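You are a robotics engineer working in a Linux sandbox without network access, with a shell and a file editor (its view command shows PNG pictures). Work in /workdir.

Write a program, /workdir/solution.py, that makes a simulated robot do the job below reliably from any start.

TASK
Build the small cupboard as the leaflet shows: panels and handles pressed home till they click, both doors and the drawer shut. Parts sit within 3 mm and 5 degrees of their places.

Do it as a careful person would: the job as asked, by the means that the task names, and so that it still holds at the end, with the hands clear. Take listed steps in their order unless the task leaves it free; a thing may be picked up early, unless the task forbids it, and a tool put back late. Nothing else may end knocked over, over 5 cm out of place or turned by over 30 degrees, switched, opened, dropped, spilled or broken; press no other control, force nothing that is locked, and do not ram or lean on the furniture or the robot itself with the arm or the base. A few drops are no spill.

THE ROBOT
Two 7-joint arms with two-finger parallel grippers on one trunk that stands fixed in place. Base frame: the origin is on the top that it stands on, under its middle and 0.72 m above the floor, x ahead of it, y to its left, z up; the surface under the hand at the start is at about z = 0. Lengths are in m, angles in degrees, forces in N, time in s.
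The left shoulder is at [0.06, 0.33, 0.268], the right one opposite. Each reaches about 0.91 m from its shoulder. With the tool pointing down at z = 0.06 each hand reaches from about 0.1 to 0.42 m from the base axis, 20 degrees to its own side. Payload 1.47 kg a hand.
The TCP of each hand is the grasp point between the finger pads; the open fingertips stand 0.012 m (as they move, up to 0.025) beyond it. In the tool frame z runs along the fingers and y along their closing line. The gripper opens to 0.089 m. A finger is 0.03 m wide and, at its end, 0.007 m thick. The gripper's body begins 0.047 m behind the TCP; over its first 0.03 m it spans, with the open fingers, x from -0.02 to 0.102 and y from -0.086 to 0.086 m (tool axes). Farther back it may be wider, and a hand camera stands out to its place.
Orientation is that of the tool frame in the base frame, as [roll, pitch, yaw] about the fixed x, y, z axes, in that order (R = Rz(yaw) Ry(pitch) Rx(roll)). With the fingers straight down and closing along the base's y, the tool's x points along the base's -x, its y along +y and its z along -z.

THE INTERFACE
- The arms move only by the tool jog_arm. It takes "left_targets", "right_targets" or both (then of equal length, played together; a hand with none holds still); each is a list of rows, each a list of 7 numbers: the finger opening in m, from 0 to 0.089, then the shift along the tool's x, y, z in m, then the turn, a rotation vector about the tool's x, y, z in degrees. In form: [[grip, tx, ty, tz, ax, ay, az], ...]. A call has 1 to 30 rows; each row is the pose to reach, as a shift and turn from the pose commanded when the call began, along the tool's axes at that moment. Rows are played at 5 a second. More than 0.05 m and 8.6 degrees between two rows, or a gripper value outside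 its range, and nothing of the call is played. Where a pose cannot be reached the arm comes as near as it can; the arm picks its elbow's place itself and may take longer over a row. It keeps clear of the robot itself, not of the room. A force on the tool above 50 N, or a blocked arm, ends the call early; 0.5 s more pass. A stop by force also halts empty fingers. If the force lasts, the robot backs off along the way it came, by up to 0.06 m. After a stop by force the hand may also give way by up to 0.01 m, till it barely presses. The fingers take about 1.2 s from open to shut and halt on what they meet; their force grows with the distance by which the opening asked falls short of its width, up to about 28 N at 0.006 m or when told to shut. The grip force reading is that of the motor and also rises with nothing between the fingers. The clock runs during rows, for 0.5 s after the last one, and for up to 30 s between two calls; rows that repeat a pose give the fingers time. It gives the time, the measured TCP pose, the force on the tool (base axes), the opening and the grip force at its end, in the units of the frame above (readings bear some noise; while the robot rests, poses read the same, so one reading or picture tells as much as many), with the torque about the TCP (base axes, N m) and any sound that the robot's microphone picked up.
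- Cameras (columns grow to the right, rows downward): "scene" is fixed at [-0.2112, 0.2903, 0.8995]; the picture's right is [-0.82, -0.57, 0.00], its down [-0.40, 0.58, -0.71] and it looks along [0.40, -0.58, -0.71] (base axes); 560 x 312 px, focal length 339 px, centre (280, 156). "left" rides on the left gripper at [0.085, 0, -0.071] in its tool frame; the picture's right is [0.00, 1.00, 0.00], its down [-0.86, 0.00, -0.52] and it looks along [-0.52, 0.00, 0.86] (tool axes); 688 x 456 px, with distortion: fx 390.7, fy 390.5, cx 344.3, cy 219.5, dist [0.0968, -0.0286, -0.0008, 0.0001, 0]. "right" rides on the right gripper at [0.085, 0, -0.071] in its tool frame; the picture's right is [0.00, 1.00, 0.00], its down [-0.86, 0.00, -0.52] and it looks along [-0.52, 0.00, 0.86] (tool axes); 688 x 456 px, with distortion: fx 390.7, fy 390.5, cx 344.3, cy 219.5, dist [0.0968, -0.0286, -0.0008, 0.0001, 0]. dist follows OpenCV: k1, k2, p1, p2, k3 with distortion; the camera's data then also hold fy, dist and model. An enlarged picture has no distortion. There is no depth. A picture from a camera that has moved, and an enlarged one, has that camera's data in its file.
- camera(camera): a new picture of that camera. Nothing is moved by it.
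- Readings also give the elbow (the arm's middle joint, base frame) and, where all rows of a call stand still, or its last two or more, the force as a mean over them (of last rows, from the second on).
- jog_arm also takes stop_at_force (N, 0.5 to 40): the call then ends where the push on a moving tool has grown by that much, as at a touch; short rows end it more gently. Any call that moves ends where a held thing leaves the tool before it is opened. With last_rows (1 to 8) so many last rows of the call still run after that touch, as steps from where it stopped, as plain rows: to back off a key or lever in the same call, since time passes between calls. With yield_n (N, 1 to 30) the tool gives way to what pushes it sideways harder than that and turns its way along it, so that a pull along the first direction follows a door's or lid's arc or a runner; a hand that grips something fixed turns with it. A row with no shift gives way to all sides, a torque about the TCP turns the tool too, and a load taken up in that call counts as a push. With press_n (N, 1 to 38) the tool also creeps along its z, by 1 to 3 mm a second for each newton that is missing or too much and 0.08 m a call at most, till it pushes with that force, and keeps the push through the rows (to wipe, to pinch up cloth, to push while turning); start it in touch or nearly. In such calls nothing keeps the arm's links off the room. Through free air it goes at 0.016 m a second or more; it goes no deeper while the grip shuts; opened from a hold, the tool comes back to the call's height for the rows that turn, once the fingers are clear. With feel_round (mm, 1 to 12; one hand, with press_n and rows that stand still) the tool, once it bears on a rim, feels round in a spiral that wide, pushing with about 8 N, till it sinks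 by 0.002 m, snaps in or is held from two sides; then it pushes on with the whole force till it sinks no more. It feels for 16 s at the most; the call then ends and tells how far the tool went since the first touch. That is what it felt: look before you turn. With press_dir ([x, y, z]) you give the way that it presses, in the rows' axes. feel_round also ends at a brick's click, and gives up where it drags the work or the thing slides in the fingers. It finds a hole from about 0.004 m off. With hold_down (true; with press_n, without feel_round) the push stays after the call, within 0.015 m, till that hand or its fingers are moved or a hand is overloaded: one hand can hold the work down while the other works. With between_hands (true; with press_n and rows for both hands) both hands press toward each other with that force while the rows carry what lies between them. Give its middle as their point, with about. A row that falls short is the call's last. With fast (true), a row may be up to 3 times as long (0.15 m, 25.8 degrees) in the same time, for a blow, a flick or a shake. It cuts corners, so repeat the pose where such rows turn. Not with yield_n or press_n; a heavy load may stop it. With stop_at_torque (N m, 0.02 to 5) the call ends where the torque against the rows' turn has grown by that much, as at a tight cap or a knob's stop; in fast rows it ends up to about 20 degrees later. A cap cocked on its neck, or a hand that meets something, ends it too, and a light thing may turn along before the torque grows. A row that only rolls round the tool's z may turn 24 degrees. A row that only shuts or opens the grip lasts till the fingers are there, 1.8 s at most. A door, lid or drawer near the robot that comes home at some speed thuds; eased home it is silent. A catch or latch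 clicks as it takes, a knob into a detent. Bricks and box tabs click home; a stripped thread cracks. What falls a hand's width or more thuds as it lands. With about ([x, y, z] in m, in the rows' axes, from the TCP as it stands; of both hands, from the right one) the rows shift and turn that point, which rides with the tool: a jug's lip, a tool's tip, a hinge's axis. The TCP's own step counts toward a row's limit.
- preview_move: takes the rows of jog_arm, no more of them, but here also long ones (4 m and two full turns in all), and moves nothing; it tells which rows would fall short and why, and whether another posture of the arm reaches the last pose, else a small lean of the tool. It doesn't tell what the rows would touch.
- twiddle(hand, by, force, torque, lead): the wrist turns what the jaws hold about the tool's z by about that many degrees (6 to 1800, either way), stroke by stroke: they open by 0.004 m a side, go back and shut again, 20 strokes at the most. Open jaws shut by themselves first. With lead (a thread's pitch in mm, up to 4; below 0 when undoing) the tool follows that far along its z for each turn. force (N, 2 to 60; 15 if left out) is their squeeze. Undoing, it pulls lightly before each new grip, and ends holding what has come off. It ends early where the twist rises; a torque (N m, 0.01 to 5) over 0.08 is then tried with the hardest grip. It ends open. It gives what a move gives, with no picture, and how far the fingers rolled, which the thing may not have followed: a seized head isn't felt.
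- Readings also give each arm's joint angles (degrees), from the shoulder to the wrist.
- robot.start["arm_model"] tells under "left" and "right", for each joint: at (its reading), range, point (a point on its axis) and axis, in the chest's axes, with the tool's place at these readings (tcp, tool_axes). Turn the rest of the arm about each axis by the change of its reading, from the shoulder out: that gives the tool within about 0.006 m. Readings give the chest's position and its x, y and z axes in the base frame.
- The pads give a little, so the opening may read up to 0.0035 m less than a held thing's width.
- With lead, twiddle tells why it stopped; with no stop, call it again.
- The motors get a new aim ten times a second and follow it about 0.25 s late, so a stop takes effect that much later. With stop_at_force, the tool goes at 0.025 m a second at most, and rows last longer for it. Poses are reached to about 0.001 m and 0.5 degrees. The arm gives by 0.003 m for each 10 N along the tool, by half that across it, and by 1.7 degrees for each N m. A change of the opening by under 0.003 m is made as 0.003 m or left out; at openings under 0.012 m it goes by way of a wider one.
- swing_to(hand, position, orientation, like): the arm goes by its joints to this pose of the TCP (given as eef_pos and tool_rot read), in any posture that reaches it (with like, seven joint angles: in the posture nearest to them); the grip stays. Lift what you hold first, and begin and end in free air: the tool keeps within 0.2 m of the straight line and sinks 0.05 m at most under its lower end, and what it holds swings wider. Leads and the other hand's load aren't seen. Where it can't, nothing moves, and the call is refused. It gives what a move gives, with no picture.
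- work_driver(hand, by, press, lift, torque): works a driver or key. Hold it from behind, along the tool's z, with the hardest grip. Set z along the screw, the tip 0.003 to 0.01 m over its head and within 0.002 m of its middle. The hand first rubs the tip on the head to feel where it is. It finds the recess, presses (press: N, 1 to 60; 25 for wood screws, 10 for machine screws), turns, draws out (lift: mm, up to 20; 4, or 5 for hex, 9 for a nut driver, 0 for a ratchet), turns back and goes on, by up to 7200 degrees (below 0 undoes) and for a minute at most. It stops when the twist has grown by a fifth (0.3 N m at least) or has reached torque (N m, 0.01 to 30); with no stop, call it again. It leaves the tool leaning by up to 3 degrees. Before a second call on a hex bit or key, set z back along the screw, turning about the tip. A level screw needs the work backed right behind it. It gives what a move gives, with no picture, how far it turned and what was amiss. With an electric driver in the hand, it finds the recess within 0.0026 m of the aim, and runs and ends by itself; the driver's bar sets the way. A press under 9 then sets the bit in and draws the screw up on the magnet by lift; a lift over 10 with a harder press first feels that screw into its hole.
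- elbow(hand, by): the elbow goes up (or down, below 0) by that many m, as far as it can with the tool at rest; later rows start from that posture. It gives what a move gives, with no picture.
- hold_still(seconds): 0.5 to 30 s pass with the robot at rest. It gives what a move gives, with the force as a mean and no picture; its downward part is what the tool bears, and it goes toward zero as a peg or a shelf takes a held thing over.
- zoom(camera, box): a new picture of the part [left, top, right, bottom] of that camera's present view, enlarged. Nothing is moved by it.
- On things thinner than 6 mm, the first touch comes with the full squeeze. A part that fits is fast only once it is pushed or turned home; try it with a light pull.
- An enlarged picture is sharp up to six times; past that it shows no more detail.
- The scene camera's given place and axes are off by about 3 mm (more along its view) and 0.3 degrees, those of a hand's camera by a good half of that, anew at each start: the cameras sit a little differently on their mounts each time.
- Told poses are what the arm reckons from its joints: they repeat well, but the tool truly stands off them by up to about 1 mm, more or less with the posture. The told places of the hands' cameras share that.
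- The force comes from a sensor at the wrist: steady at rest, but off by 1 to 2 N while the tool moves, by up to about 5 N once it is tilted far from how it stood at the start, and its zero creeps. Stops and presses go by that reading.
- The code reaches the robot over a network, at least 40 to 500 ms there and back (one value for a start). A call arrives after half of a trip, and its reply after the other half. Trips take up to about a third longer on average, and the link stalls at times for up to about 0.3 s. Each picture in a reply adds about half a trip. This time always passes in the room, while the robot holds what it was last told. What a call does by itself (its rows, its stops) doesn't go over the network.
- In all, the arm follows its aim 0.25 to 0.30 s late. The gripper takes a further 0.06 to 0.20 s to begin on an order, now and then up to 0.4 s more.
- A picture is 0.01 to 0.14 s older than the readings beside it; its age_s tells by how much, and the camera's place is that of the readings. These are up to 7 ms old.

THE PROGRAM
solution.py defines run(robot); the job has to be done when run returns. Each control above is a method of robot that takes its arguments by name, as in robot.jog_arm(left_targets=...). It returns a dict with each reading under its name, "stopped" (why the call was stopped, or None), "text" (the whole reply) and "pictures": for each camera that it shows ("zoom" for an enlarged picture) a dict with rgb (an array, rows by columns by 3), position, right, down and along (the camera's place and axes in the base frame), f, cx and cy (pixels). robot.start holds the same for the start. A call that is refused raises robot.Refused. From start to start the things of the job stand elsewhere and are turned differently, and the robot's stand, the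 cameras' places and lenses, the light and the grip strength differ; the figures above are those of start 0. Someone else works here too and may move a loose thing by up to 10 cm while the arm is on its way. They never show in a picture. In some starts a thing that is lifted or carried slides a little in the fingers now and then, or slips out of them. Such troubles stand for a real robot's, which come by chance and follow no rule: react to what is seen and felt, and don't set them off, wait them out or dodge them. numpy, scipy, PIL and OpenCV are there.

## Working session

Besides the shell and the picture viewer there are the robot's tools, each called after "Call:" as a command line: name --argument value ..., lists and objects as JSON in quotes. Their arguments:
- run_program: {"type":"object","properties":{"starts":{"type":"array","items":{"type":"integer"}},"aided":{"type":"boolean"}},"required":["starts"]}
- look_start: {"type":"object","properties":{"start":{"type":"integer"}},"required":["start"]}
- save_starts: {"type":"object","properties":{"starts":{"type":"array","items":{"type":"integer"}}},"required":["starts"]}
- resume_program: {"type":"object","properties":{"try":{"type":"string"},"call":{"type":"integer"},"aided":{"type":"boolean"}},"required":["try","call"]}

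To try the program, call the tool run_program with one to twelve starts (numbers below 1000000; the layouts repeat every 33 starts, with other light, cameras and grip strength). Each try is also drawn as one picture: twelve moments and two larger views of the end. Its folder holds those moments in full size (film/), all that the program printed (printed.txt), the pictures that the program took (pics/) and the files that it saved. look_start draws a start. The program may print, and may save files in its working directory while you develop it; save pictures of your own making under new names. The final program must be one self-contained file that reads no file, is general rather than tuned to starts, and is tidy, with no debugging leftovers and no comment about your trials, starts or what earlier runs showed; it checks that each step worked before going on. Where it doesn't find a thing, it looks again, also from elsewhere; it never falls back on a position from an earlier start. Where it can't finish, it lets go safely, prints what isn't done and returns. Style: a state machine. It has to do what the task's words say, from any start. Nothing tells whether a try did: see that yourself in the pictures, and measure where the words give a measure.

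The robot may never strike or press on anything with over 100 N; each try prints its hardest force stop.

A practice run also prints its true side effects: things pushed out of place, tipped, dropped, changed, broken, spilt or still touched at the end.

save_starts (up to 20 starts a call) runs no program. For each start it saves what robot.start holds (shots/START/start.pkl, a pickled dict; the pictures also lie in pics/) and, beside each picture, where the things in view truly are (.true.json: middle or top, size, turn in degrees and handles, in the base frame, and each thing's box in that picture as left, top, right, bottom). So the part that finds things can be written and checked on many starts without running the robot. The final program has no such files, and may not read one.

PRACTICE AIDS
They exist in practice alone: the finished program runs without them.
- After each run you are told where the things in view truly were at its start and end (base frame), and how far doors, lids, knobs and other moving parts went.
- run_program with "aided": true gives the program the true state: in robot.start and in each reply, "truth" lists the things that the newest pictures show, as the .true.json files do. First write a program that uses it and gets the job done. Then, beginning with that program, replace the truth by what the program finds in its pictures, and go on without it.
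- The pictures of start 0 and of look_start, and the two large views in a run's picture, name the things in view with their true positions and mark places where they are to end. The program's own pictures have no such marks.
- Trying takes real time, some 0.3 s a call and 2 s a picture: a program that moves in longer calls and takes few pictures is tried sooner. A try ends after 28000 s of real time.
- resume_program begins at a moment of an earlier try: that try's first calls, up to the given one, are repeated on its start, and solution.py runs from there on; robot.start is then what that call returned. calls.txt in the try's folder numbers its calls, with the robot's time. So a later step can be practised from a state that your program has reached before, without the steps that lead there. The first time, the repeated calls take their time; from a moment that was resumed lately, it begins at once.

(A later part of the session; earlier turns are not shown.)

```bash
cd /workdir && cat src/04_parts.py src/05_vision.py
```

```text
# ---------------------------------------------------------------- the parts

@dataclass
class Grasp:
    """Where the tool stands on a part, and the part's width between the fingers."""
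    tool: np.ndarray
    width: float
    opening: float
    cost: float


def grasps(point, down, closing, width, bite, tilts=(0,), cost=0.0, room=24):
    """Grasps at a point of a part (mm). The fingers come along `down`, tilted about their closing
    line and `room` wider than the part, and their tips pass the point by `bite`."""
    upright = frame(np.array(point) * MM, np.array([np.cross(closing, down), closing, down]).T)
    width *= MM
    result = []
    for flip, tilt in product((0, 180), tilts):
        slope = np.tan(np.radians(tilt))
        aside = np.clip(bite * (1 / slope - slope) / 2, -8, 8) if tilt else 0
        corner = shift(15.5 * MM * np.sign(tilt), 0, -fingertips(width))
        tool = upright @ turn("z", flip) @ shift(-aside * MM, 0, bite * MM) @ turn("y", tilt) @ corner
        result.append(Grasp(tool, width, min(width + room * MM, WIDE), cost + abs(tilt) / 25))
    return result


class Kind:
    """A kind of thing: its shape, its grasps, and the turns that leave it the same."""

    def __init__(self, name, shape, holds=(), twins=()):
        self.name, self.shape, self.twins = name, shape, [np.eye(4), *twins]
        self.grasps = [g for g in holds if clearance(moved(hand_solids(g.opening), g.tool), shape.solids) > 0]

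    def rests(self):
        """The ways in which it can lie steadily on the table."""
        solids = self.shape.solids
        centre = np.average(solids[:, :3], 0, np.prod(solids[:, 12:15] + solids[:, 15:], 1))
        points, result = self.shape.extent, []
        for *normal, offset in ConvexHull(points).equations:
            rest = shift(z=-offset) @ frame(rotation=Rotation.align_vectors([-UP], [normal])[0].as_matrix())
            placed, middle = apply(rest, points), apply(rest, centre)
            sides = ConvexHull(placed[placed[:, 2] < 0.7 * MM, :2], qhull_options="QJ").equations
            steady = -np.max(sides @ [*middle[:2], 1]) > 0.15 * middle[2]
            if steady and all(rest[2, :3] @ (other @ twin)[2, :3] < 0.985 for other in result for twin in self.twins):
                result.append(rest)
        return result


X, Y, Z = np.eye(3)
BOTH = (-1, 1)
LEANS = (0, -25, 25, -45, 45)
HALF_TURN = [turn("z", 180)]


def slots(back, side):
    return ([hole(s * back, 52, 22, 8.3, 2.85) for s in BOTH]
            + [hole(s * 82, t * side, 22, 2.85, 8.3) for s in BOTH for t in BOTH])


def panel(name, half, height, tabs):
    shape = Shape(box(half, 5, (0, height)), box(15, 2.5, (height - 1, height + 8)),
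                  *[box((s * tabs - 8, s * tabs + 8), 2.5, (-8, 1)) for s in BOTH])
    holds = grasps((0, 0, height), -Z, Y, 10, 34, LEANS[:3])
    holds += [g for s in BOTH for g in grasps((28 * s, 0, height), -Z, Y, 10, 30, LEANS, cost=0.8, room=16)]
    holds += [g for s in BOTH for g in grasps((0, 0, height + 17), s * Y, X, 30, 3.7, cost=3)]
    return Kind(name, shape, holds, HALF_TURN)


def door(name, s):
    """A door whose hinge is towards s times x."""
    shape = Shape(box((-42 * s, 37 * s), 5, (0, 93.4)), box((-42 * s, -35.7 * s), 5, (92, 99.4)),
                  box((1.2 * s, 37 * s), 5, (92, 99.4)), rod((37 * s, 0, 0.5), (37 * s, 0, 99.4), 5),
                  rod((37 * s, 0, -7), (37 * s, 0, 106.5), 2.85),
                  box((-36.5 * s, 30.7 * s), (-5.3, -4), (7.3, 76.8), "pink", 0.2), pitch=3)
    holds = grasps((0, 0, 99.4), -Z, Y, 10, 36, LEANS[:3])
    holds += [g for t in BOTH for g in grasps((0, 0, 75), t * Y, X, 84, 3.7, (0, -45, 45), cost=3)]
    return Kind(name, shape, holds)


def yellow(*arguments):
    return box(*arguments, "yellow", 0.5)


PLINTH = Kind("plinth", Shape(box(90, 60, (0, 22)), box(16, (-47.5, -43.5), (21, 27)), *slots(56, 28),
                              *[hole(s * 80, -53, 22, 3.3, 3.3) for s in BOTH]))
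SHELF = Kind("shelf", Shape(box(90, 60, (0, 22)), box(6, (-33, 40), (21, 30)), *slots(36, 17)),
             grasps((0, 0, 26), -Z, X, 12, 3, LEANS[:3]))
TOP = Kind("top", Shape(box(90, 60, (0, 14)), box(50, 11, (13, 24)), yellow(86, (-60.7, -59), (4, 10)),
                        *[rod((s * 40, 0, 20), (s * 40, 0, 32), 3.8) for s in BOTH]),
           grasps((0, 0, 19), -Z, Y, 22, 4, LEANS[:3]))
PLAIN_BOARD = Kind("board", Shape(box(90, 60, (0, 20))), (), HALF_TURN)
TALL_BACK = panel("tall back", 87, 100, 56)
TALL_SIDE = panel("tall side", 45.5, 100, 28)
LOW_BACK = panel("low back", 87, 55, 36)
LOW_SIDE = panel("low side", 45.5, 55, 17)
LEFT_DOOR, RIGHT_DOOR = door("left door", -1), door("right door", 1)
CLIP = Kind("door handle",
            Shape(yellow(18, 8.1, (13, 18)), *[yellow(18, (5.4 * s, 8.1 * s), (0, 14)) for s in BOTH],
                  yellow(15, (-23, -19), (0, 5.3)), *[yellow((11 * s, 15 * s), (-22, -7), (0, 5.3)) for s in BOTH],
                  pitch=2),
            grasps((0, 0, 12), -Z, Y, 16.2, 5, LEANS)
            + [g for down in (-Z, Z, -Y, Y) for g in grasps((0, 0, 9), down, X, 36, 6, LEANS, cost=1)]
            + [g for s in BOTH for g in grasps((-10 * s, 0, 13), s * X, Y, 16.2, 6, LEANS, cost=1)])
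HANDLE = Kind("carrying handle",
              Shape(rod((-31, 0, 34.2), (31, 0, 34.2), 5.9, "yellow"),
                    *[rod((40 * s, 0, 0), (40 * s, 0, 13.3), 8.9, "yellow") for s in BOTH],
                    *[rod((40 * s, 0, 6), (40 * s, 0, 27), 5.9, "yellow") for s in BOTH],
                    *[rod((40 * s, 0, 27), (32 * s, 0, 34.5), 5.9, "yellow") for s in BOTH], pitch=2),
              grasps((0, 0, 34.2), -Z, Y, 12, 9, LEANS[:3])
              + [g for s in BOTH for _, down, closing in [turn("x", 7.2 * s)[:3, :3].T]
                 for g in grasps((0, 0, 34.2), s * down, closing, 12, 4.8, LEANS[:3], room=16)],
              HALF_TURN)
DRAWER = Kind("drawer",
              Shape(box(87, (0, 8), (0, 54.3)), box(76, (7, 104.5), (0, 12), bevel=2),
                    box(75, (102, 104.5), (0, 52)), *[box((73.5 * s, 76 * s), (7, 103.5), (0, 52)) for s in BOTH],
                    yellow(25.5, (-19.5, -14), (25, 30.5)),
                    *[yellow((20 * s, 25.5 * s), (-18, 1), (25, 30.5)) for s in BOTH]),
              grasps((0, 4, 43), -Z, Y, 8, 10.5, LEANS[:3], room=16)
              + [g for down in (-Z, Z, Y) for g in grasps((0, -12, 28), down, X, 51, 6, (0, -45, 45), cost=3)])
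LEAFLET = Kind("leaflet", Shape(box(210, (0, 3), (0, 282), "paper"), pitch=12))
LEAFLET_REST = turn("x", -20)

POCKETS = [(TALL_BACK, 0, 110), (TALL_SIDE, -62, 55), (TALL_SIDE, 62, 55), (LEFT_DOOR, -62, 0),
           (RIGHT_DOOR, 62, 0), (LOW_BACK, 0, -55), (LOW_SIDE, -62, -110), (LOW_SIDE, 62, -110)]
POCKETS = [(kind, mm(x, y, 16)) for kind, x, y in POCKETS]
RACKED = [kind for kind, _ in POCKETS]
INSERT = Kind("insert", Shape(box(122.8, 128.6, (0, 8), "grey"), *[
    piece.moved(shift(*pocket[:2, 3])) for kind, pocket in POCKETS for half in [kind.shape.bounds[1, 0] / MM]
    for piece in (box(half + 6.5, 12, (7, 26.4), "grey"), hole(0, 0, 26.4, half + 1.3, 6.4, "grey"))], pitch=8))


def joined(members, pitch=4.0):
    """One shape of several (kind, frame) pairs."""
    return Shape(*[piece.moved(T) for kind, T in members for piece in kind.shape.pieces], pitch=pitch)


FULL_RACK = Kind("rack", joined([(INSERT, np.eye(4))] + POCKETS, pitch=6))


# ---------------------------------------------------------------- pictures and edge fitting

CONTRASTS = np.array([[0.1, 0.1, 0.1], [-0.5, 0.5, 0], [0, -0.5, 0.5]]).T


class View:
    """An enlarged picture with its camera. `blind` marks where the robot itself is in the way."""

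    def __init__(self, picture, lens, fingers, others):
        self.rgb = np.asarray(picture["rgb"])
        self.told = frame(picture["position"], np.array([picture[k] for k in ("right", "down", "along")]).T)
        self.focal = picture["f"]
        self.centre = np.array([picture["cx"], picture["cy"]]) - 0.5
        self.size = np.array(self.rgb.shape[1::-1])
        self.lens = lens
        if lens.balance is None:
            black = self.rgb[self.cover(fingers[:4], -1.5 * MM)]
            black = black[black.sum(1) <= np.median(black.sum(1))].mean(0) + 1
            lens.balance = black.mean() / black
        self.image = cv2.GaussianBlur(np.float32(self.rgb * lens.balance), (0, 0), 0.8)
        plain = cv2.medianBlur(np.uint8(np.hypot(*tints(self.image)) < 0.09), 5)
        plain = cv2.dilate(plain, np.ones((9, 9))) > 0
        self.blind = (self.cover(fingers, 2 * MM) & plain) | self.cover(others, 10 * MM)

    @property
    def pose(self):
        return self.told @ twist(self.lens.mount)

    def project(self, points, pose=None):
        local = apply(inverse(self.pose if pose is None else pose), points)
        return self.centre + self.focal * local[..., :2] / np.maximum(local[..., 2:], 1e-3)

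    def on_plane(self, pixels, height):
        """Where the rays through these pixels meet a level plane."""
        pose = self.pose
        rays = np.insert((np.asarray(pixels, float) - self.centre) / self.focal, 2, 1, axis=-1) @ pose[:3, :3].T
        return pose[:3, 3] + rays * (height - pose[2, 3]) / np.minimum(rays[..., 2:], -1e-3)

    def shows(self, points, margin=4):
        """Which points lie within the picture and clear of the robot."""
        pixels = self.project(points)
        inside = np.all((pixels >= margin) & (pixels <= self.size - 1 - margin), axis=-1)
        x, y = np.moveaxis(np.clip(pixels, 0, self.size - 1).astype(int), -1, 0)
        return inside & ~self.blind[y, x]

    def sample(self, image, pixels):
        x, y = np.moveaxis(np.asarray(pixels, np.float32), -1, 0)
        return cv2.remap(image, x, y, cv2.INTER_LINEAR, borderMode=cv2.BORDER_REPLICATE)

    def cover(self, solids, grow=0.0):
        """The pixels that these solids cover."""
        mask = np.zeros(self.rgb.shape[:2], np.uint8)
        pose, signs = self.pose, corners_of(np.array([[-1] * 3, [1] * 3]))
        for solid in solids:
            corners = solid[:3] + signs * (solid[12:15] + solid[15] + grow) @ solid[3:12].reshape(3, 3)
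            if np.all((corners - pose[:3, 3]) @ pose[:3, 2] > 5 * MM):
                cv2.fillConvexPoly(mask, cv2.convexHull(np.int32(self.project(corners, pose))), 1)
        return mask > 0

    def grain(self, point):
        """The size of a pixel at the distance of a point."""
        return np.linalg.norm(point - self.told[:3, 3]) / self.focal


def tints(image):
    """How much greener than red, and how much bluer than green, the pixels are."""
    r, g, b = np.moveaxis(image, -1, 0)
    return (g - r) / (g + r + 8), (b - g) / (b + g + 8)


def likeness(colour, image):
    """From -1 for pixels that are clearly not of a colour to 1 for those that clearly are."""
    green, blue = tints(image)
    if colour == "yellow":
        margin = np.minimum(np.minimum(1.6 * green - blue - 0.09, -0.19 - blue), 0.01 - green)
    elif colour == "pink":
        margin = np.minimum(-0.08 - green, blue)
    elif colour == "grey":
        margin = 0.07 - np.hypot(1.5 * green + 0.02, blue + 0.02)
    elif colour == "paper":
        return -likeness("wood", image)
    elif colour == "wood":
        margin = np.minimum(np.minimum(-0.015 - green, -0.06 - blue), blue + 0.28)
    else:
        margin = green - 0.025
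    return np.clip(margin / 0.025, -1, 1)


def hidden(points, eye, solids, shrink=0.7 * MM, colours=None):
    """Which points lie in or behind these solids, or behind those of their own colour."""
    axes, half = solids[:, 3:12].reshape(-1, 3, 3), solids[:, 12:15] + 0.7 * solids[:, 15:16] - shrink
    start = np.tensordot(points, axes, (1, 2)) - np.einsum("sij,sj->si", axes, solids[:, :3])
    way = np.tensordot(eye - points, axes, (1, 2)) + 1e-12
    middle, span = -start / way, np.abs(half / way)
    near, far = (middle - span).max(2), (middle + span).min(2)
    alike = True if colours is None else colours[:, None] == np.take(COLOURS, solids[:, 16].astype(int))
    return np.any((near < far) & (far > 0) & (near < 1) & alike, axis=1)


def outline(shape, pose, eye, others):
    """The edge points that show from `eye`: their indices, places and outward directions."""
    local_eye = apply(inverse(pose), eye)
    sight = unit(local_eye - shape.point)
    outward = unit(np.cross(shape.tangent, sight))
    facing_a, facing_b = np.sum(shape.face_a * sight, 1), np.sum(shape.face_b * sight, 1)
    is_box = shape.form == "box"
    outward[is_box & (np.sum(outward * (shape.face_a + shape.face_b), 1) < 0)] *= -1
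    shows = np.where(is_box, facing_a * facing_b < 0, (shape.form == "rod") | (facing_a > 0.2))
    k = np.flatnonzero(shows & (np.abs(np.sum(shape.tangent * sight, 1)) < 0.97))
    place = shape.point + outward * shape.radius[:, None]
    beside = place + outward * 1.2 * MM
    inner = hidden((beside + sight)[k], (beside - sight)[k], shape.solids, 0, shape.colour[k])
    k = k[(shape.form[k] == "hole") | ~inner]
    k = k[~hidden(place[k], local_eye, shape.solids) & ~hidden(apply(pose, beside[k]), eye, others)]
    return k, place[k], outward[k]


def find_edges(view, shape, pose, reach, others):
    """Searches across the expected outline, `reach` to either side, for the true one.

    Gives the outline's points, the pixels found for them, the outline's normals in the picture
    (scaled to metres) and the number of points that were looked for.
    """
    eye = view.pose[:3, 3]
    index, place, outward = outline(shape, pose, eye, others)
    world = apply(pose, place)
    keep = view.shows(world)
    index, place, outward, world = index[keep], place[keep], outward[keep], world[keep]
    if len(index) < 3:
        return place[:0], np.zeros((0, 2)), np.zeros((0, 2)), 0
    pixels = view.project(world)
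    along = unit(view.project(apply(pose, place + shape.tangent[index] * 0.1 * MM)) - pixels)
    across = view.project(apply(pose, place + outward * 0.1 * MM)) - pixels
    across = unit(across - along * np.sum(across * along, 1, keepdims=True))
    scale = ((world - eye) @ view.pose[:3, 2]) / view.focal
    half = int(np.ceil(reach / np.median(scale))) + 5
    steps = np.arange(-half, half + 1.0)
    line = pixels[:, None] + across[:, None] * steps[:, None]
    profile = np.mean([view.sample(view.image, line + along[:, None] * t) for t in (-3, -1.5, 0, 1.5, 3)], 0)
    light = uniform_filter1d(profile.mean(2), 9, 1)[:, 1:-1] + 8
    change = np.linalg.norm((profile[:, 2:] - profile[:, :-2]) @ CONTRASTS, axis=2)
    ours = np.zeros(profile.shape[:2], bool)
    for colour in set(shape.colour[index]):
        ours |= (shape.colour[index] == colour)[:, None] & (likeness(colour, profile) > -1)
    ours = np.roll(ours, 3, 1)[:, 1:-1]
    score = change / light * np.where(ours, 1, 0.15) * np.exp(-0.5 * (steps[1:-1] * scale[:, None] / reach) ** 2)
    score[:, 1:-1] *= (change[:, 1:-1] >= change[:, 2:]) & (change[:, 1:-1] >= change[:, :-2])
    best = 3 + np.argmax(score[:, 3:-3], 1)
    rows = np.arange(len(best))
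    before, peak, after = (change[rows, best + k] for k in (-1, 0, 1))
    offset = steps[best + 1] + 0.5 * (before - after) / np.minimum(before - 2 * peak + after, -1e-6)
    good = score[rows, best] > 0.02
    found = pixels + across * offset[:, None]
    return place[good], found[good], (across * scale[:, None])[good], len(index)


ON_TABLE = (1, 1, 0, 0, 0, 1)
FREE = (1, 1, 1, 1, 1, 1)
FINE = (4, 2, 1, 0.6)
WIDER = (12, 7, *FINE)
GOOD = 0.88
STRIDE = np.repeat([20 * MM, np.radians(10)], 3)


def fit(shape, pose, views, others, freedom=ON_TABLE, axes=None, reaches=FINE, start=None, calibrate=False):
    """Moves a shape until its outline lies on the edges in the pictures.

    `freedom` tells how far it may plausibly shift from the pose along and turn about `axes` (level ones
    through its middle, if none are given), 1 standing for 20 mm or 10 degrees. With `calibrate` the
    camera's mount is fitted as well. Gives the pose and the share of the outline that was found.
    """
    axes = frame(apply(pose, shape.middle)) if axes is None else axes
    spread = STRIDE * freedom
    loose = np.flatnonzero(spread)
    mount = views[0].lens.mount
    mount_spread = np.repeat([1.5 * MM, np.radians(0.2)], 3)
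    away = inverse(axes) @ (pose if start is None else start) @ inverse(pose) @ axes
    x = np.r_[np.r_[away[:3, 3], rotation_vector(away)][loose] / spread[loose], mount / mount_spread if calibrate else []]

    def placed(x):
        v = np.zeros(6)
        v[loose] = x[:len(loose)] * spread[loose]
        return axes @ twist(v) @ inverse(axes) @ pose

    def misses(x):
        T = placed(x)
        cameras = [v.told @ twist(x[-6:] * mount_spread) if calibrate else v.pose for v in views]
        return np.concatenate([np.sum((v.project(apply(T, place), camera) - found) * normal, 1)
                               for v, camera, (place, found, normal, _) in zip(views, cameras, edges)])

    def costs(x):
        m = misses(x) / tolerance
        return np.r_[np.sign(m) * np.sqrt(np.log1p(m * m)), 3 * x * min(1, 0.3 * MM / tolerance)]

    for reach in reaches:
        edges = [find_edges(v, shape, placed(x), reach * MM, others) for v in views]
        if sum(len(e[0]) for e in edges) < 8:
            return pose, 0.0
        tolerance = max(0.4 * reach, 0.25) * MM
        x = least_squares(costs, x, method="lm", max_nfev=25 * len(x), xtol=1e-5, ftol=1e-5).x
        if calibrate:
            mount[:] = x[-6:] * mount_spread
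    distance = np.linalg.norm(axes[:3, 3] - views[0].told[:3, 3])
    return placed(x), np.sum(np.abs(misses(x)) < max(reaches[-1] * MM, distance / 350)) / sum(e[3] for e in edges)


def agreement(shape, pose, views, others, plain=1.0):
    """How well the pictures show the shape's colours and dark holes where they should be, from -1 to 1.
    It is scaled by `plain` where only one of several colours would show."""
    seen = {}
    world, solids = apply(pose, shape.skin), np.vstack([moved(shape.solids, pose), others])
    for view in views:
        sight = unit(view.pose[:3, 3] - world)
        k = np.flatnonzero(view.shows(world) & (np.sum(sight @ pose[:3, :3] * shape.normal, 1) > 0.25))
        k = k[~hidden((world + sight * 0.5 * MM)[k], view.pose[:3, 3], solids, 0)]
        for colour in set(shape.skin_colour[k]):
            pixels = view.project(world[k[shape.skin_colour[k] == colour]])[None]
            if colour == "dark":
                around = cv2.medianBlur(view.rgb[..., 1], 2 * int(9 * MM / view.grain(world[0])) + 3)
                ratio = view.sample(view.rgb[..., 1], pixels) / (view.sample(around, pixels) + 1.0)
                values = np.clip(8 * (0.75 - ratio), -1, 1)
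            else:
                values = likeness(colour, view.sample(view.image, pixels))
            seen.setdefault(colour, []).extend(values[0])
    shares = [(np.mean(values), min(len(values), 12)) for values in seen.values()]
    scale = plain if len(seen) == 1 < len(set(shape.skin_colour)) else 1.0
    return scale * np.average([s for s, _ in shares], weights=[n for _, n in shares]) if seen else 0.0


class Overlap:
    """Tells for many poses at once how much of its colours a shape covers in the pictures. Other colours
    count against it, and what the known solids account for counts little."""

    def __init__(self, shape, views, known):
        area = np.cumsum(shape.area * (shape.skin_colour != "dark"))
        k = np.searchsorted(area, np.arange(400) * 0.618034 % 1 * area[-1], "right")
        self.points, self.normals = np.float32(shape.skin[k].T), np.float32(shape.normal[k].T)
        colours, self.layer = np.unique(shape.skin_colour[k], return_inverse=True)
        self.views, self.maps = views, []
        for view in views:
            alike = np.array([likeness(colour, view.image) for colour in colours])
            for layer, colour in zip(alike, colours):
                theirs = known[np.isin(known[:, 16], [COLOURS.index(colour), COLOURS.index("paper")])]
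                layer[view.cover(theirs, 1.5 * MM) & (layer > 0)] *= 0.2
            alike = np.where(alike > 0, alike, np.minimum(alike.max(0), 0)) * ~view.blind
            self.maps.append(np.array([np.pad(cv2.blur(layer, (5, 5)), 1) for layer in alike]))

    @staticmethod
    def pixels(view, x, y, depth):
        return tuple(np.clip(view.centre[k] + 1.5 + view.focal * p / depth, 0, view.size[k] + 1).astype(int)
                     for k, p in ((1, y), (0, x)))

    def at(self, points):
        """How much the pictures speak for any of the colours at these points."""
        local = [apply(inverse(view.pose), points).T for view in self.views]
        return sum(maps.max(0)[self.pixels(view, x, y, np.maximum(z, 0.01))]
                   for view, maps, (x, y, z) in zip(self.views, self.maps, local))

    def __call__(self, poses):
        total = 0
        for view, maps in zip(self.views, self.maps):
            local = np.float32(inverse(view.pose) @ poses)[:, :3]
            points = local[..., :3] @ self.points + local[..., 3:]
            depth = np.maximum(points[:, 2], 0.01)
            facing = np.maximum(-np.sum(local[..., :3] @ self.normals * points, 1), 0) / depth
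            total += np.mean(facing * maps[(self.layer, *self.pixels(view, points[:, 0], points[:, 1], depth))], 1)
        return total


def posed(shape, middles, rotations):
    """The poses that put a shape's middle at these points, turned in these ways."""
    poses = np.tile(np.eye(4), (len(rotations), 1, 1))
    poses[:, :3, :3], poses[:, :3, 3] = rotations, middles - rotations @ shape.middle
    return poses


def hunt(shape, poses, overlap, freedom, axes=None, keep=3):
    """Shakes poses about, ever more gently, and gives the few that end up with the best overlap."""
    random, R = np.random.default_rng(0), np.eye(3) if axes is None else axes[:3, :3]
    poses = np.array(poses)
    scores = overlap(poses)
    for scale in np.geomspace(1, 0.05, 14):
        best = np.argsort(-scores)[:max(keep, min(int(0.7 * len(poses)), 200))]
        poses = poses[best]
        tries = np.repeat(poses, max(6, 120 // len(poses)), 0)
        steps = scale * STRIDE * freedom * random.normal(size=(len(tries), 6)) * (random.random((len(tries), 6)) < 0.6)
        spins = Rotation.from_rotvec(steps[:, 3:] @ R.T)
        middles = tries[:, :3] @ np.r_[shape.middle, 1]
        pivots = middles if axes is None else axes[:3, 3]
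        middles = pivots + spins.apply(middles - pivots) + steps[:, :3] @ R.T
        tries = posed(shape, middles, spins.as_matrix() @ tries[:, :3, :3]).reshape(len(poses), -1, 4, 4)
        tries = np.concatenate([poses[:, None], tries], 1)
        results = overlap(tries.reshape(-1, 4, 4)).reshape(len(poses), -1)
        poses, scores = tries[np.arange(len(poses)), results.argmax(1)], results.max(1)
    return list(poses[np.argsort(-scores)[:keep]])


def judged(shape, pose, views, others, *arguments):
    """A fitted pose and its merit, which is 1 where the outline and the colours match all over."""
    pose, share = fit(shape, pose, views, others, *arguments)
    return (2 * share + agreement(shape, pose, views, others)) / 3, pose


def locate(shape, guess, views, others, freedom=ON_TABLE, axes=None):
    """The merit and the pose of the best match of a shape that should be near the guess."""
    best = judged(shape, guess, views, others, freedom, axes)
    if best[0] < GOOD:
        rough = hunt(shape, [guess] * 8, Overlap(shape, views, others), freedom, axes)
        for reaches, start in product((WIDER, FINE), (rough[0], guess, rough[-1])):
            merit, pose = judged(shape, guess, views, others, freedom, axes, reaches, start)
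            best = (merit, pose) if merit > best[0] + 0.02 else best
            if best[0] > GOOD:
                break
    return best


def seek(shape, near, radius, views, others, upright=False):
    """The merit and the pose of the best match of a shape around a point, however it lies or leans."""
    random, best, known = np.random.default_rng(0), (0.0, None), others
    turns = turn("z", np.arange(4) * 90)[:, :3, :3] if upright else Rotation.create_group("O").as_matrix()
    freedom = np.array(ON_TABLE if upright else FREE) * [*[min(1, np.ptp(shape.bounds) / 0.1)] * 3, 2, 2, 2]
    for _ in range(4):
        overlap = Overlap(shape, views, known)
        points = near + random.normal(size=(60000, 3)) * radius / 2
        points[:, 2] = shape.middle[2] if upright else 0.25 * random.random(len(points)) ** 3
        points = points[np.argsort(-overlap.at(points) - 0.3 * len(views) * random.random(len(points)))[:400]]
        spins = turn("z", random.uniform(0, 90, 2000))[:, :3, :3] @ random.choice(turns, 2000)
        rough = hunt(shape, posed(shape, np.tile(points, (5, 1)), spins), overlap, freedom)[0]
        twins = posed(shape, apply(rough, shape.middle), rough[:3, :3] @ turns)
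        for start in hunt(shape, twins, overlap, 0.4 * freedom, keep=8):
            if apply(start, shape.corners)[:, 2].min() > -0.03:
                found = judged(shape, start, views, others, freedom, None, WIDER if upright else WIDER[1:])
                best = max(best, found, key=lambda pair: pair[0])
        if best[0] > 0.75:
            break
        known = np.vstack([known, grown(moved(shape.solids, rough), 0.02)])
    return best


def ground(low, high, cell):
    """A grid of points on the table."""
    x, y = np.meshgrid(*[np.arange(a, b + cell / 2, cell) for a, b in zip(low, high)])
    return np.dstack([x, y, 0 * x])


def evidence(views, colour, points, known=()):
    """How far the pictures speak for a colour at a grid of points, leaving out what the known solids cover."""
    total = weight = np.zeros(points.shape[:2], np.float32)
    for view in views:
        usable = np.pad(~(view.blind | view.cover(known, 2 * MM))[1:-1, 1:-1], 1).astype(np.float32)
        pixels = view.project(points)
        counts = view.sample(usable, pixels)
        total, weight = total + counts * view.sample(likeness(colour, view.image), pixels), weight + counts
    return total / np.maximum(weight, 1)


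def search(shape, rest, views, region, known=(), count=3):
    """The places within a convex region of the table where the colours in the pictures best match the
    shape as seen from above, each with its score."""
    solids = moved(shape.solids, rest)
    extent = apply(rest, shape.extent)
    middle, height = (extent.min(0) + extent.max(0)) / 2 * [1, 1, 0], extent[:, 2].max()
    radius = np.linalg.norm((extent - middle)[:, :2], axis=1).max()
    cell = np.clip(radius / 20, 2.5 * MM, 8 * MM)
    half = np.ones(2) * (int(radius / cell) + 5) * cell
    patch, table = ground(-half, half, cell), ground(region.min(0) - radius, region.max(0) + radius, cell)
    top, colours = np.zeros(patch.shape[:2]), np.full(patch.shape[:2], "", object)
    names = np.array([p.colour for p in shape.pieces if p.form != "hole"], object)
    for z in np.linspace(0, height, 25)[1:] - 0.5 * MM:
        apart = distances((patch + middle + z * UP).reshape(-1, 3), solids).reshape(*top.shape, -1)
        inside = apart.min(2) < max(0.5 * MM, height / 100)
        top[inside], colours[inside] = np.ceil(z / height * 6) * height / 6, names[apart.argmin(2)][inside]
    seen = cache(lambda colour, z: evidence(views, colour, table + z * UP, known))
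    layers, main = [], names[0]
    for colour in set(colours[top > 0]):
        share = (colours == colour) / (np.sum(colours == colour) + 30)
        layers += [(seen(colour, z), share * (top == z)) for z in set(top[colours == colour])]
    away = cv2.distanceTransform(np.uint8(top == 0), cv2.DIST_L2, 3)
    ring = (away > 1) & (away < 4)
    layers.append((-np.minimum(seen(main, 0.0), seen(main, np.median(top[top > 0]))), ring / ring.sum()))
    weight = sum(kernel.sum() for _, kernel in layers)
    yaws = np.arange(0, 360, 10 if radius < 0.06 else 5)
    scores = np.zeros((len(yaws), *table.shape[:2]), np.float32)
    for (k, yaw), (image, kernel) in product(enumerate(yaws), layers):
        spin = cv2.getRotationMatrix2D((len(patch) // 2,) * 2, -float(yaw), 1)
        scores[k] += cv2.filter2D(image, -1, cv2.warpAffine(np.float32(kernel / weight), spin, kernel.shape),
                                  borderType=cv2.BORDER_CONSTANT)
    scores[:, np.max(np.insert(table[..., :2], 2, 1, axis=2) @ ConvexHull(region).equations.T, 2) > 0] = -1
    result = []
    for _ in range(count):
        k, i, j = np.unravel_index(np.argmax(scores), scores.shape)
        result.append((scores[k, i, j], flat(*table[i, j, :2], yaws[k]) @ frame(-middle) @ rest))
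        near = np.linalg.norm(table - table[i, j], axis=2) < 0.6 * radius
        scores[np.abs(wrap(yaws - yaws[k]))[:, None, None] * near < 45 * near] = -1
    return result
```

```bash
cd /workdir && cat src/06_world.py src/07_sight.py
```

```text
# ---------------------------------------------------------------- the room, and moving about in it

MAST = solids_of(rod((0, 0, -50), (0, 0, 20), 45),
                 *[rod((-20 * k, 0, 100 * k), (-20 * k - 35, 0, 100 * k + 175), 28) for k in range(7)])
TABLE = solids_of(box(2000, 2000, (-500, 0)))
OPEN = 0.03


@dataclass(eq=False)
class Thing:
    """Something on the table. `pocket` is its frame in the insert while it stands there."""
    kind: Kind
    pose: np.ndarray
    pocket: np.ndarray = None
    lost: bool = False
    seen_by: Arm = None

    @property
    def solids(self):
        return moved(self.kind.shape.solids, self.pose)

    @property
    def corners(self):
        return apply(self.pose, self.kind.shape.corners)

    @property
    def middle(self):
        return apply(self.pose, self.kind.shape.middle)


@dataclass
class Load:
    """A thing in the hand; `seat` is its frame in the tool's, `origin` where it was taken from."""
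    thing: Thing
    grasp: Grasp
    seat: np.ndarray
    origin: np.ndarray


def looking(target, distance, azimuth, tilt=31.15):
    """The tool's pose for a camera that looks at the target from the given side."""
    camera = frame(target) @ turn("z", azimuth) @ turn("y", tilt) @ shift(z=distance)
    return camera @ turn("x", 180) @ turn("z", 90) @ inverse(CAMERA)


def around(arm, azimuth, distance):
    """A point on the table, by its bearing and distance from an arm's base."""
    return apply(flat(*arm.shoulder[:2], azimuth), (distance, 0, 0))


class World:
    """The arms and the things around them. Plans and makes moves that touch nothing."""

    def __init__(self, robot):
        self.arms = self.left, self.right = Arm(robot, "left"), Arm(robot, "right")
        self.things = []
        self.fixed = TABLE
        self.floor = 0.27
        self.random = np.random.default_rng(0)
        self.parked = {}
        for arm, azimuth in zip(self.arms, (150, -150)):
            self.parked[arm] = arm.postures(frame(around(arm, azimuth, 0.38) + 0.3 * UP) @ turn("z", azimuth + 180) @ DOWN)[0]

    def other(self, arm):
        return self.left if arm is self.right else self.right

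    def standing(self, without=()):
        held = [arm.load.thing for arm in self.arms if arm.load]
        return [thing for thing in self.things if not thing.lost and thing not in (*without, *held)]

    def obstacles(self, arm, without=(), planning=False):
        """All that an arm has to avoid. For planning, the other arm counts as parked."""
        other = self.other(arm)
        joints = self.parked[other] if planning else other.joints
        robot = np.vstack([MAST, other.links(joints), moved(other.hand(), other.frames(joints)[7])])
        return np.vstack([self.fixed, grown(robot, SELF_GAP), *[thing.solids for thing in self.standing(without)]])

    def view(self, arm, points=None):
        other = self.other(arm)
        fingers = np.vstack([moved(finger_solids(each.width), each.pose) for each in (arm, other)])
        bodies = [MAST, arm.links(arm.joints)[:3], other.links(other.joints), moved(PALM, other.pose)]
        return View(arm.picture(points), arm.lens, fingers, np.vstack(bodies))

    def follow(self, arm, poses, hand, obstacles, like=None):
        """Joint angles that take the arm through these poses in one posture with its links clear, or None."""
        choices = cache(lambda k: arm.postures(poses[k]))
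        for first in choices(0)[:12] if like is None else nearest(choices(0), like, 60)[:6]:
            chain = [first]
            while len(chain) < len(poses) and len(following := nearest(choices(len(chain)), chain[-1], 45)):
                chain.append(following[0])
            if len(chain) == len(poses) and arm.fits(np.array(chain), hand, obstacles):
                return chain
        return None

    def way_out(self, arm, pose, joints, obstacles):
        """Poses that lead from a pose up, and away from a shoulder, till the hand is in the open; and the
        posture there."""
        hand, poses = arm.hand(), [pose]
        away = min([(pose[:3, 3] - each.shoulder) * [1, 1, 0] for each in self.arms], key=np.linalg.norm)
        for _ in range(14):
            solids = moved(hand, poses[-1])
            low, room = lowest(solids) < self.floor, clearance(solids, obstacles)
            if not low and room > OPEN and arm.fits(joints, hand, obstacles, 2):
                break
            ways = (UP, unit(away)) if low or np.linalg.norm(away) > 0.25 else (unit(away), UP)
            for following in (frame(0.025 * way) @ poses[-1] for way in ways):
                if (clearance(moved(hand, following), obstacles) > min(room - MM, 3 * MM)
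                        and (chain := self.follow(arm, [following], hand, obstacles, joints))):
                    poses, joints = poses + [following], chain[0]
                    break
            else:
                break
        return poses, joints

    def route(self, arm, end, obstacles):
        """Postures through which the arm can swing to the given one. Except close to the two ends, the
        hand stays above all low things and well away from the others."""
        hand, start = arm.hand(), arm.joints
        ends = arm.frames(np.array([start, end]))[7]
        lows = [lowest(moved(hand, pose)) for pose in ends]
        caution = next((c for c in (1.6, 1.2, 0.8) if arm.fits(np.array([start, end]), hand, obstacles, c + 0.2)), 0.3)

        def free(a, b):
            joints = np.linspace(a, b, int(np.max(np.abs(b - a) / [3, 3, 3, 3, 5, 5, 10])) + 2)[1:]
            tools = arm.frames(joints)[7]
            away = np.linalg.norm(tools[:, None, :3, 3] - ends[:, :3, 3], axis=2)
            solids = grown(moved(hand, tools), np.repeat(np.minimum(0.3 * away.min(1), 0.8 * OPEN), len(hand)))
            tools[:, 2, 3] -= np.minimum(self.floor, np.min(lows + 0.4 * away, 1)) - 0.015
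            return (lowest(moved(hand, tools)) > 0 and clearance(solids, obstacles, MM) > 0
                    and arm.fits(joints, hand, obstacles, caution))

        trees = [[start]], [[end]]
        tips = [tree[0] for tree in trees]
        for attempt in range(300):
            if len(tips) == 2 and free(tips[0][-1], tips[1][-1]):
                stops, way = tips[0] + tips[1][::-1], [start]
                while len(stops) > 1:
                    stops = stops[next((k for k in range(len(stops) - 1, 1, -1) if free(stops[0], stops[k])), 1):]
                    way.append(stops[0])
                return way
            detour = self.random.normal([0, -1, 0, 0, 0, 0, 0], [1, 0.7, 0.7, 1, 1, 1, 1]) * min(8 + attempt, 45)
            target = np.clip(start + self.random.uniform() * (end - start) + detour, *arm.limits)
            tips = []
            for tree in trees:
                branch = min(tree, key=lambda branch: np.abs(branch[-1] - target).sum())
                steps = (branch[-1] + share * (target - branch[-1]) for share in (1, 0.5, 0.2))
                if (step := next((step for step in steps if free(branch[-1], step)), None)) is not None:
                    tree.append(branch + [step])
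                    tips.append(tree[-1])
        raise Trouble(f"the {arm.side} arm finds no free way")

    def travel(self, arm, goal, like=None, alone=True):
        """Takes the hand to the goal: straight if that is near and free, else up, over and down."""
        if alone:
            self.park(self.other(arm))
        obstacles, hand = self.obstacles(arm), arm.hand()
        distance, angle = gap(arm.aim, goal)
        if distance < 0.16 and angle < 35 and (like is None or np.abs(like - arm.joints).max() < 45):
            way = line(arm.aim, goal)
            if clearance(moved(hand, way), obstacles) > 0.004 and self.follow(arm, way, hand, obstacles, arm.joints):
                return arm.slide(goal)
        if not (chain := self.follow(arm, [goal], hand, obstacles, like)):
            raise Trouble(f"the {arm.side} arm cannot get there")
        coming, end = self.way_out(arm, goal, chain[0], obstacles)
        if leaving := self.way_out(arm, arm.aim, arm.joints, obstacles)[0][1:]:
            arm.trace(leaving)
        for joints in self.route(arm, end, obstacles)[1:]:
            arm.swing(joints, coming[-1] if joints is end else None)
        return arm.trace(coming[-2::-1]) if len(coming) > 1 else None

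    def park(self, arm):
        """Puts an arm aside, if need be after the other one."""
        if np.abs(arm.joints - self.parked[arm]).max() > 20:
            for mover in (arm, self.other(arm), arm):
                with suppress(Trouble):
                    self.travel(mover, mover.frames(self.parked[mover])[7], self.parked[mover], alone=False)
                    if mover is arm:
                        return
            raise Trouble(f"the {arm.side} arm cannot get out of the way")


# ---------------------------------------------------------------- finding things

BOARDS = (PLINTH, SHELF, TOP)
ROUGH = (6, 3, 2)
CELL = 10 * MM


def square(centre, half):
    return centre[:2] + half * np.array(list(product(BOTH, BOTH)))


class Sight(World):
    """Finds the things with the hand cameras and keeps track of them."""

    def __init__(self, robot):
        super().__init__(robot)
        self.table = self.bare = self.insert = self.cupboard = None

    def overview(self, height=0.6, offset=0):
        """Pictures of the whole table within reach, from above."""
        views = []
        for arm, azimuth in ((self.left, 15), (self.left, -40), (self.right, 45), (self.right, -5), (self.right, -55)):
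            with suppress(Trouble):
                arm.grip(0)
                self.travel(arm, looking(around(arm, azimuth + offset, 0.4), height, azimuth + offset, -3))
                views.append(self.view(arm))
        if not views:
            raise Trouble("the table cannot be looked over")
        return views

    def map_room(self, views):
        """Finds the table's outline, its bare wood and the leaflet."""
        grid = ground((-0.3, -1.1), (1.1, 0.9), CELL / 2)
        wood = cv2.morphologyEx(np.uint8(evidence(views, "wood", grid) > 0.5), cv2.MORPH_OPEN, np.ones((7, 7)))
        hull = ConvexHull(grid[wood > 0][:, :2])
        self.table = hull.points[hull.vertices]
        inland = np.max(np.insert(grid[..., :2], 2, 1, axis=2) @ hull.equations.T, 2) < -0.04
        self.bare = grid[::2, ::2], wood[::2, ::2]
        white = np.uint8((evidence(views, "grey", grid) > 0) & inland)
        found = [(0.3, None)]
        for contour in cv2.findContours(white, cv2.RETR_EXTERNAL, cv2.CHAIN_APPROX_SIMPLE)[0]:
            ring = np.array([grid[i, j] for j, i in cv2.approxPolyDP(cv2.convexHull(contour), 3, True)[:, 0]])
            for a, b in zip(ring, np.roll(ring, -1, 0)):
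                if np.linalg.norm(b - a) > 0.3 and np.cross(b - a, a)[2] > 0:
                    guess = flat(*(a + b)[:2] / 2, np.degrees(np.arctan2(*(b - a)[1::-1]))) @ LEAFLET_REST
                    found.append(fit(LEAFLET.shape, guess, views, reaches=(24, 12, 6, 4))[::-1])
        leaflet = max(found, key=lambda pair: pair[0])[1]
        wall = self.table[:, 0].max() / MM + 30
        self.fixed = np.vstack([TABLE, solids_of(box((wall, wall + 500), 2000, (0, 2000)))])
        if leaflet is not None:
            self.things.append(Thing(LEAFLET, leaflet))
            back = leaflet @ shift(z=0.282) @ turn("x", 40)
            self.fixed = np.vstack([self.fixed, moved(solids_of(box(210, (0, 3), (-282, 0))), back)])
            self.floor = 0.15

    def candidates(self, kinds, views, region, without=(), count=3, rests=None, reaches=(4, 2, 1, 0.6)):
        """The likeliest things of these kinds in a region of the table, the best first, each with its merit."""
        standing = self.standing(without)
        known = np.vstack([MAST] + [thing.solids for thing in standing])
        others = [(thing.kind.shape, thing.pose) for thing in standing]
        doubt = 0.03 if all(view.lens.calibrated for view in views) else 0.2
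        found = []
        for kind in kinds:
            guesses = [guess for rest in rests or kind.rests()
                       for guess in search(kind.shape, rest, views, region, known, count)]
            for score, guess in sorted(guesses, key=lambda pair: -pair[0])[:2 * count]:
                if score > 0.3:
                    pose, share = fit(kind.shape, guess, views, others, (1, 1, doubt, 0, 0, 1), reaches=reaches)
                    merit = (score + share + agreement(kind.shape, pose, views, others)) / 3
                    found.append((merit, Thing(kind, shift(z=(guess - pose)[2, 3]) @ pose)))
        return sorted(found, key=lambda pair: -pair[0])

    def count(self, kind):
        return sum(thing.kind is kind for thing in self.things)

    def survey(self, attempt):
        """Looks the table over, and tells the names of the parts that are still missing."""
        views = self.overview(0.6 - 0.04 * attempt, 12 * attempt * (-1) ** attempt)
        if not self.count(LEAFLET):
            self.map_room(views)
        upright = [np.eye(4)]
        if self.insert is None:
            for merit, rack in self.candidates([FULL_RACK], views, self.table, (), 2, upright, ROUGH)[:1]:
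                if merit > 0.5:
                    self.insert = Thing(INSERT, rack.pose)
                    self.things += [self.insert] + [Thing(kind, rack.pose @ pocket, pocket) for kind, pocket in POCKETS]
        for kind, number in ((DRAWER, 1), (HANDLE, 1), (CLIP, 2)):
            if self.count(kind) < number:
                rests = None if attempt or kind is HANDLE else upright
                for merit, thing in self.candidates([kind], views, self.table, (), 4 * number, rests, ROUGH):
                    if merit > 0.48 and self.count(kind) < number and self.vacant(thing):
                        self.things.append(thing)
        boards = []
        for merit, board in self.candidates([PLAIN_BOARD], views, self.table, (), 10, upright, ROUGH):
            if merit > 0.45 and self.vacant(board):
                self.things.append(board)
                boards.append(board)
        for board in boards:
            kinds = [kind for kind in BOARDS if not self.count(kind)]
            with suppress(Trouble):
                if kinds:
                    self.recognise(board, kinds, upright)
        self.things = [thing for thing in self.things if thing.kind is not PLAIN_BOARD]
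        self.cupboard = next((thing for thing in self.things if thing.kind is PLINTH), None)
        grid, bare = self.bare
        for thing in self.things:
            if thing.kind.grasps and thing.pocket is None:
                bare[distances(grid.reshape(-1, 3), thing.solids).min(1).reshape(bare.shape) < 0.03] = 1
        wanted = [*RACKED, *BOARDS, DRAWER, HANDLE, CLIP, CLIP]
        return sorted({kind.name for kind in wanted if self.count(kind) < wanted.count(kind)})

    def vacant(self, thing):
        return all(clearance(thing.solids, other.solids) > -3 * MM for other in self.standing([thing]))

    def vantages(self, thing, arms=None, distance=None):
        """Arms and poses for a close look at a thing from its four sides, the easiest first."""
        corners = thing.corners
        target = np.r_[thing.middle[:2], max(corners[:, 2].max() - 0.03, 0.01)]
        distance = distance or np.clip(0.14 + 0.8 * np.ptp(corners[:, :2], axis=0).max(), 0.2, 0.31)
        found = []
        for arm, side in product(arms or self.arms, (20, 110, 200, 290)):
            obstacles, hand = self.obstacles(arm, planning=True), arm.hand() if arm.load else hand_solids(WIDE)
            for tilt, lower in ((31.15, 0), (12, 0), (45, 0.02), (45, 0.12)):
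                pose = looking(target, distance + lower, yaw_of(thing.pose) + side, tilt)
                chain = clearance(moved(hand, pose), obstacles) > 0.02 and self.follow(arm, [pose], hand, obstacles)
                if chain:
                    effort = np.abs(chain[0] - arm.joints).max() / 200 + strain(chain[0]) + (tilt != 31.15)
                    found.append((effort + (side % 180 < 90), arm, pose, chain[0]))
                    break
        return [entry[1:] for entry in sorted(found, key=lambda entry: entry[0])]

    def go_looking(self, arm, pose, joints):
        if not arm.load:
            arm.grip(WIDE)
        self.travel(arm, pose, joints)

    def look(self, arm, pose, joints, points=None):
        self.go_looking(arm, pose, joints)
        return self.view(arm, points)

    def recognise(self, thing, kinds, rests=None):
        """Looks at a thing from one side after the other, until it is plain what it is and how it lies."""
        views, region = [], square(thing.middle, 0.03)
        for arm, pose, joints in self.vantages(thing)[:3]:
            views.append(self.look(arm, pose, joints, apply(frame(thing.middle), 1.3 * (thing.corners - thing.middle))))
            found = self.candidates(kinds, views, region, [thing], 2, rests, (5, 2.5, 1.2))
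            if not found or found[0][0] < 0.5:
                break
            merit, best = found[0]
            rivals = [m for m, t in found[1:] if t.kind is not best.kind or not same(t.kind, t.pose, best.pose)]
            if merit > max(0.68, 0.05 + max(rivals, default=0)):
                thing.kind, thing.pose, thing.lost = best.kind, best.pose, False
                return
        raise Trouble(f"the {kinds[0].name} is not recognised")

    def calibrate(self, arm):
        """Finds how the camera sits on its mount, from pictures of one thing from all sides."""
        if not arm.lens.calibrated:
            options = [(self.vantages(thing, [arm]), thing) for thing in self.standing() if
                       thing is self.cupboard or thing.kind in BOARDS]
            vantages, thing = max(options, key=lambda option: (min(len(option[0]), 3), option[1] is self.cupboard))
            vantages.sort(key=lambda vantage: vantage[2][6])
            views = [self.look(*vantage, thing.corners) for vantage in vantages]
            if len(views) > 1:
                pose, share = fit(thing.kind.shape, thing.pose, views, self.blockers(thing),
                                  reaches=(8, 5, 3, 2, 1, 0.6), calibrate=True)
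                if share < 0.6:
                    arm.lens.mount[:] = 0
                    self.find(thing)
                    raise Trouble(f"the {thing.kind.name} is not where it was")
                thing.pose, thing.seen_by = pose, arm
            arm.lens.calibrated = True

    def blockers(self, *without):
        """The things that may hide others, with what the hands hold."""
        return ([(thing.kind.shape, thing.pose) for thing in self.standing(without)]
                + [(arm.load.thing.kind.shape, arm.pose @ arm.load.seat) for arm in self.arms
                   if arm.load and arm.load.thing not in without])

    def observe(self, thing, arm):
        """Fits a thing to a new picture from where the hand is, and tells whether it was there."""
        margin = 0.003 if thing.seen_by else 0.015
        view = self.view(arm, thing.corners + margin * unit(thing.corners - thing.middle))
        others = self.blockers(thing)
        if thing.pocket is None:
            shifts = [mm(x, y) for x, y in product((0, -6, 6), repeat=2)]
            pose, share = refit(thing.kind.shape, thing.pose, [view], others, ON_TABLE, shifts)
        else:
            upright = min((self.insert.pose @ thing.pocket @ twin for twin in (np.eye(4), *HALF_TURN)),
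                          key=lambda pose: gap(pose, thing.pose)[1])
            leans = [turn("x", lean) for lean in (0, -3.5, 3.5, -7, 7)]
            pose, share = refit(thing.kind.shape, upright, [view], others, (0.2, 0.1, 0, 0.5, 0, 0.15), leans, upright)
        seen = share > 0.5 and agreement(thing.kind.shape, pose, [view], others) > 0.35
        if seen:
            self.note(thing, pose, arm)
        return seen

    def note(self, thing, pose, arm=None):
        """Takes a new pose for a thing, and for what stands in its pockets."""
        for other in self.things:
            if thing is self.insert and other.pocket is not None:
                other.pose = pose @ inverse(thing.pose) @ other.pose
        thing.pose, thing.seen_by, thing.lost = pose, arm, False

    def inspect(self, thing, arm):
        """Measures where a thing stands with this arm's camera."""
        for vantage in self.vantages(thing, [arm])[:2]:
            self.go_looking(*vantage)
            if self.observe(thing, arm):
                return
        self.find(thing)
        raise Trouble(f"the {thing.kind.name} was not where it had been")

    def find(self, thing):
        """Searches for a thing that is not where it was: close by first, then over the whole table."""
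        last = thing.pose
        near = last[:3, 3] * [1, 1, 0]
        thing.lost, thing.pocket, thing.seen_by = True, None, None
        for attempt in range(4):
            if attempt < 2:
                spot = Thing(PLAIN_BOARD, flat(*near[:2], 45 * attempt))
                views = [self.look(*vantage) for vantage in self.vantages(spot, distance=0.45)[:2]]
            else:
                views = self.overview(0.68 - 0.04 * attempt, 12 * (attempt - 2))
            region = square(near, 0.25) if attempt < 2 else self.table
            for merit, found in self.candidates([thing.kind], views, region, (), 3, None, ROUGH)[:3]:
                if merit > 0.45:
                    thing.pose, thing.lost = found.pose, False
                    with suppress(Trouble):
                        return self.recognise(thing, [thing.kind])
                    thing.pose, thing.lost = last, True
        raise Trouble(f"the {thing.kind.name} is not to be found")


def same(kind, a, b):
    """Whether two poses put a part in about the same place."""
    return any(distance < 0.01 and angle < 20 for distance, angle in (gap(a @ twin, b) for twin in kind.twins))
```

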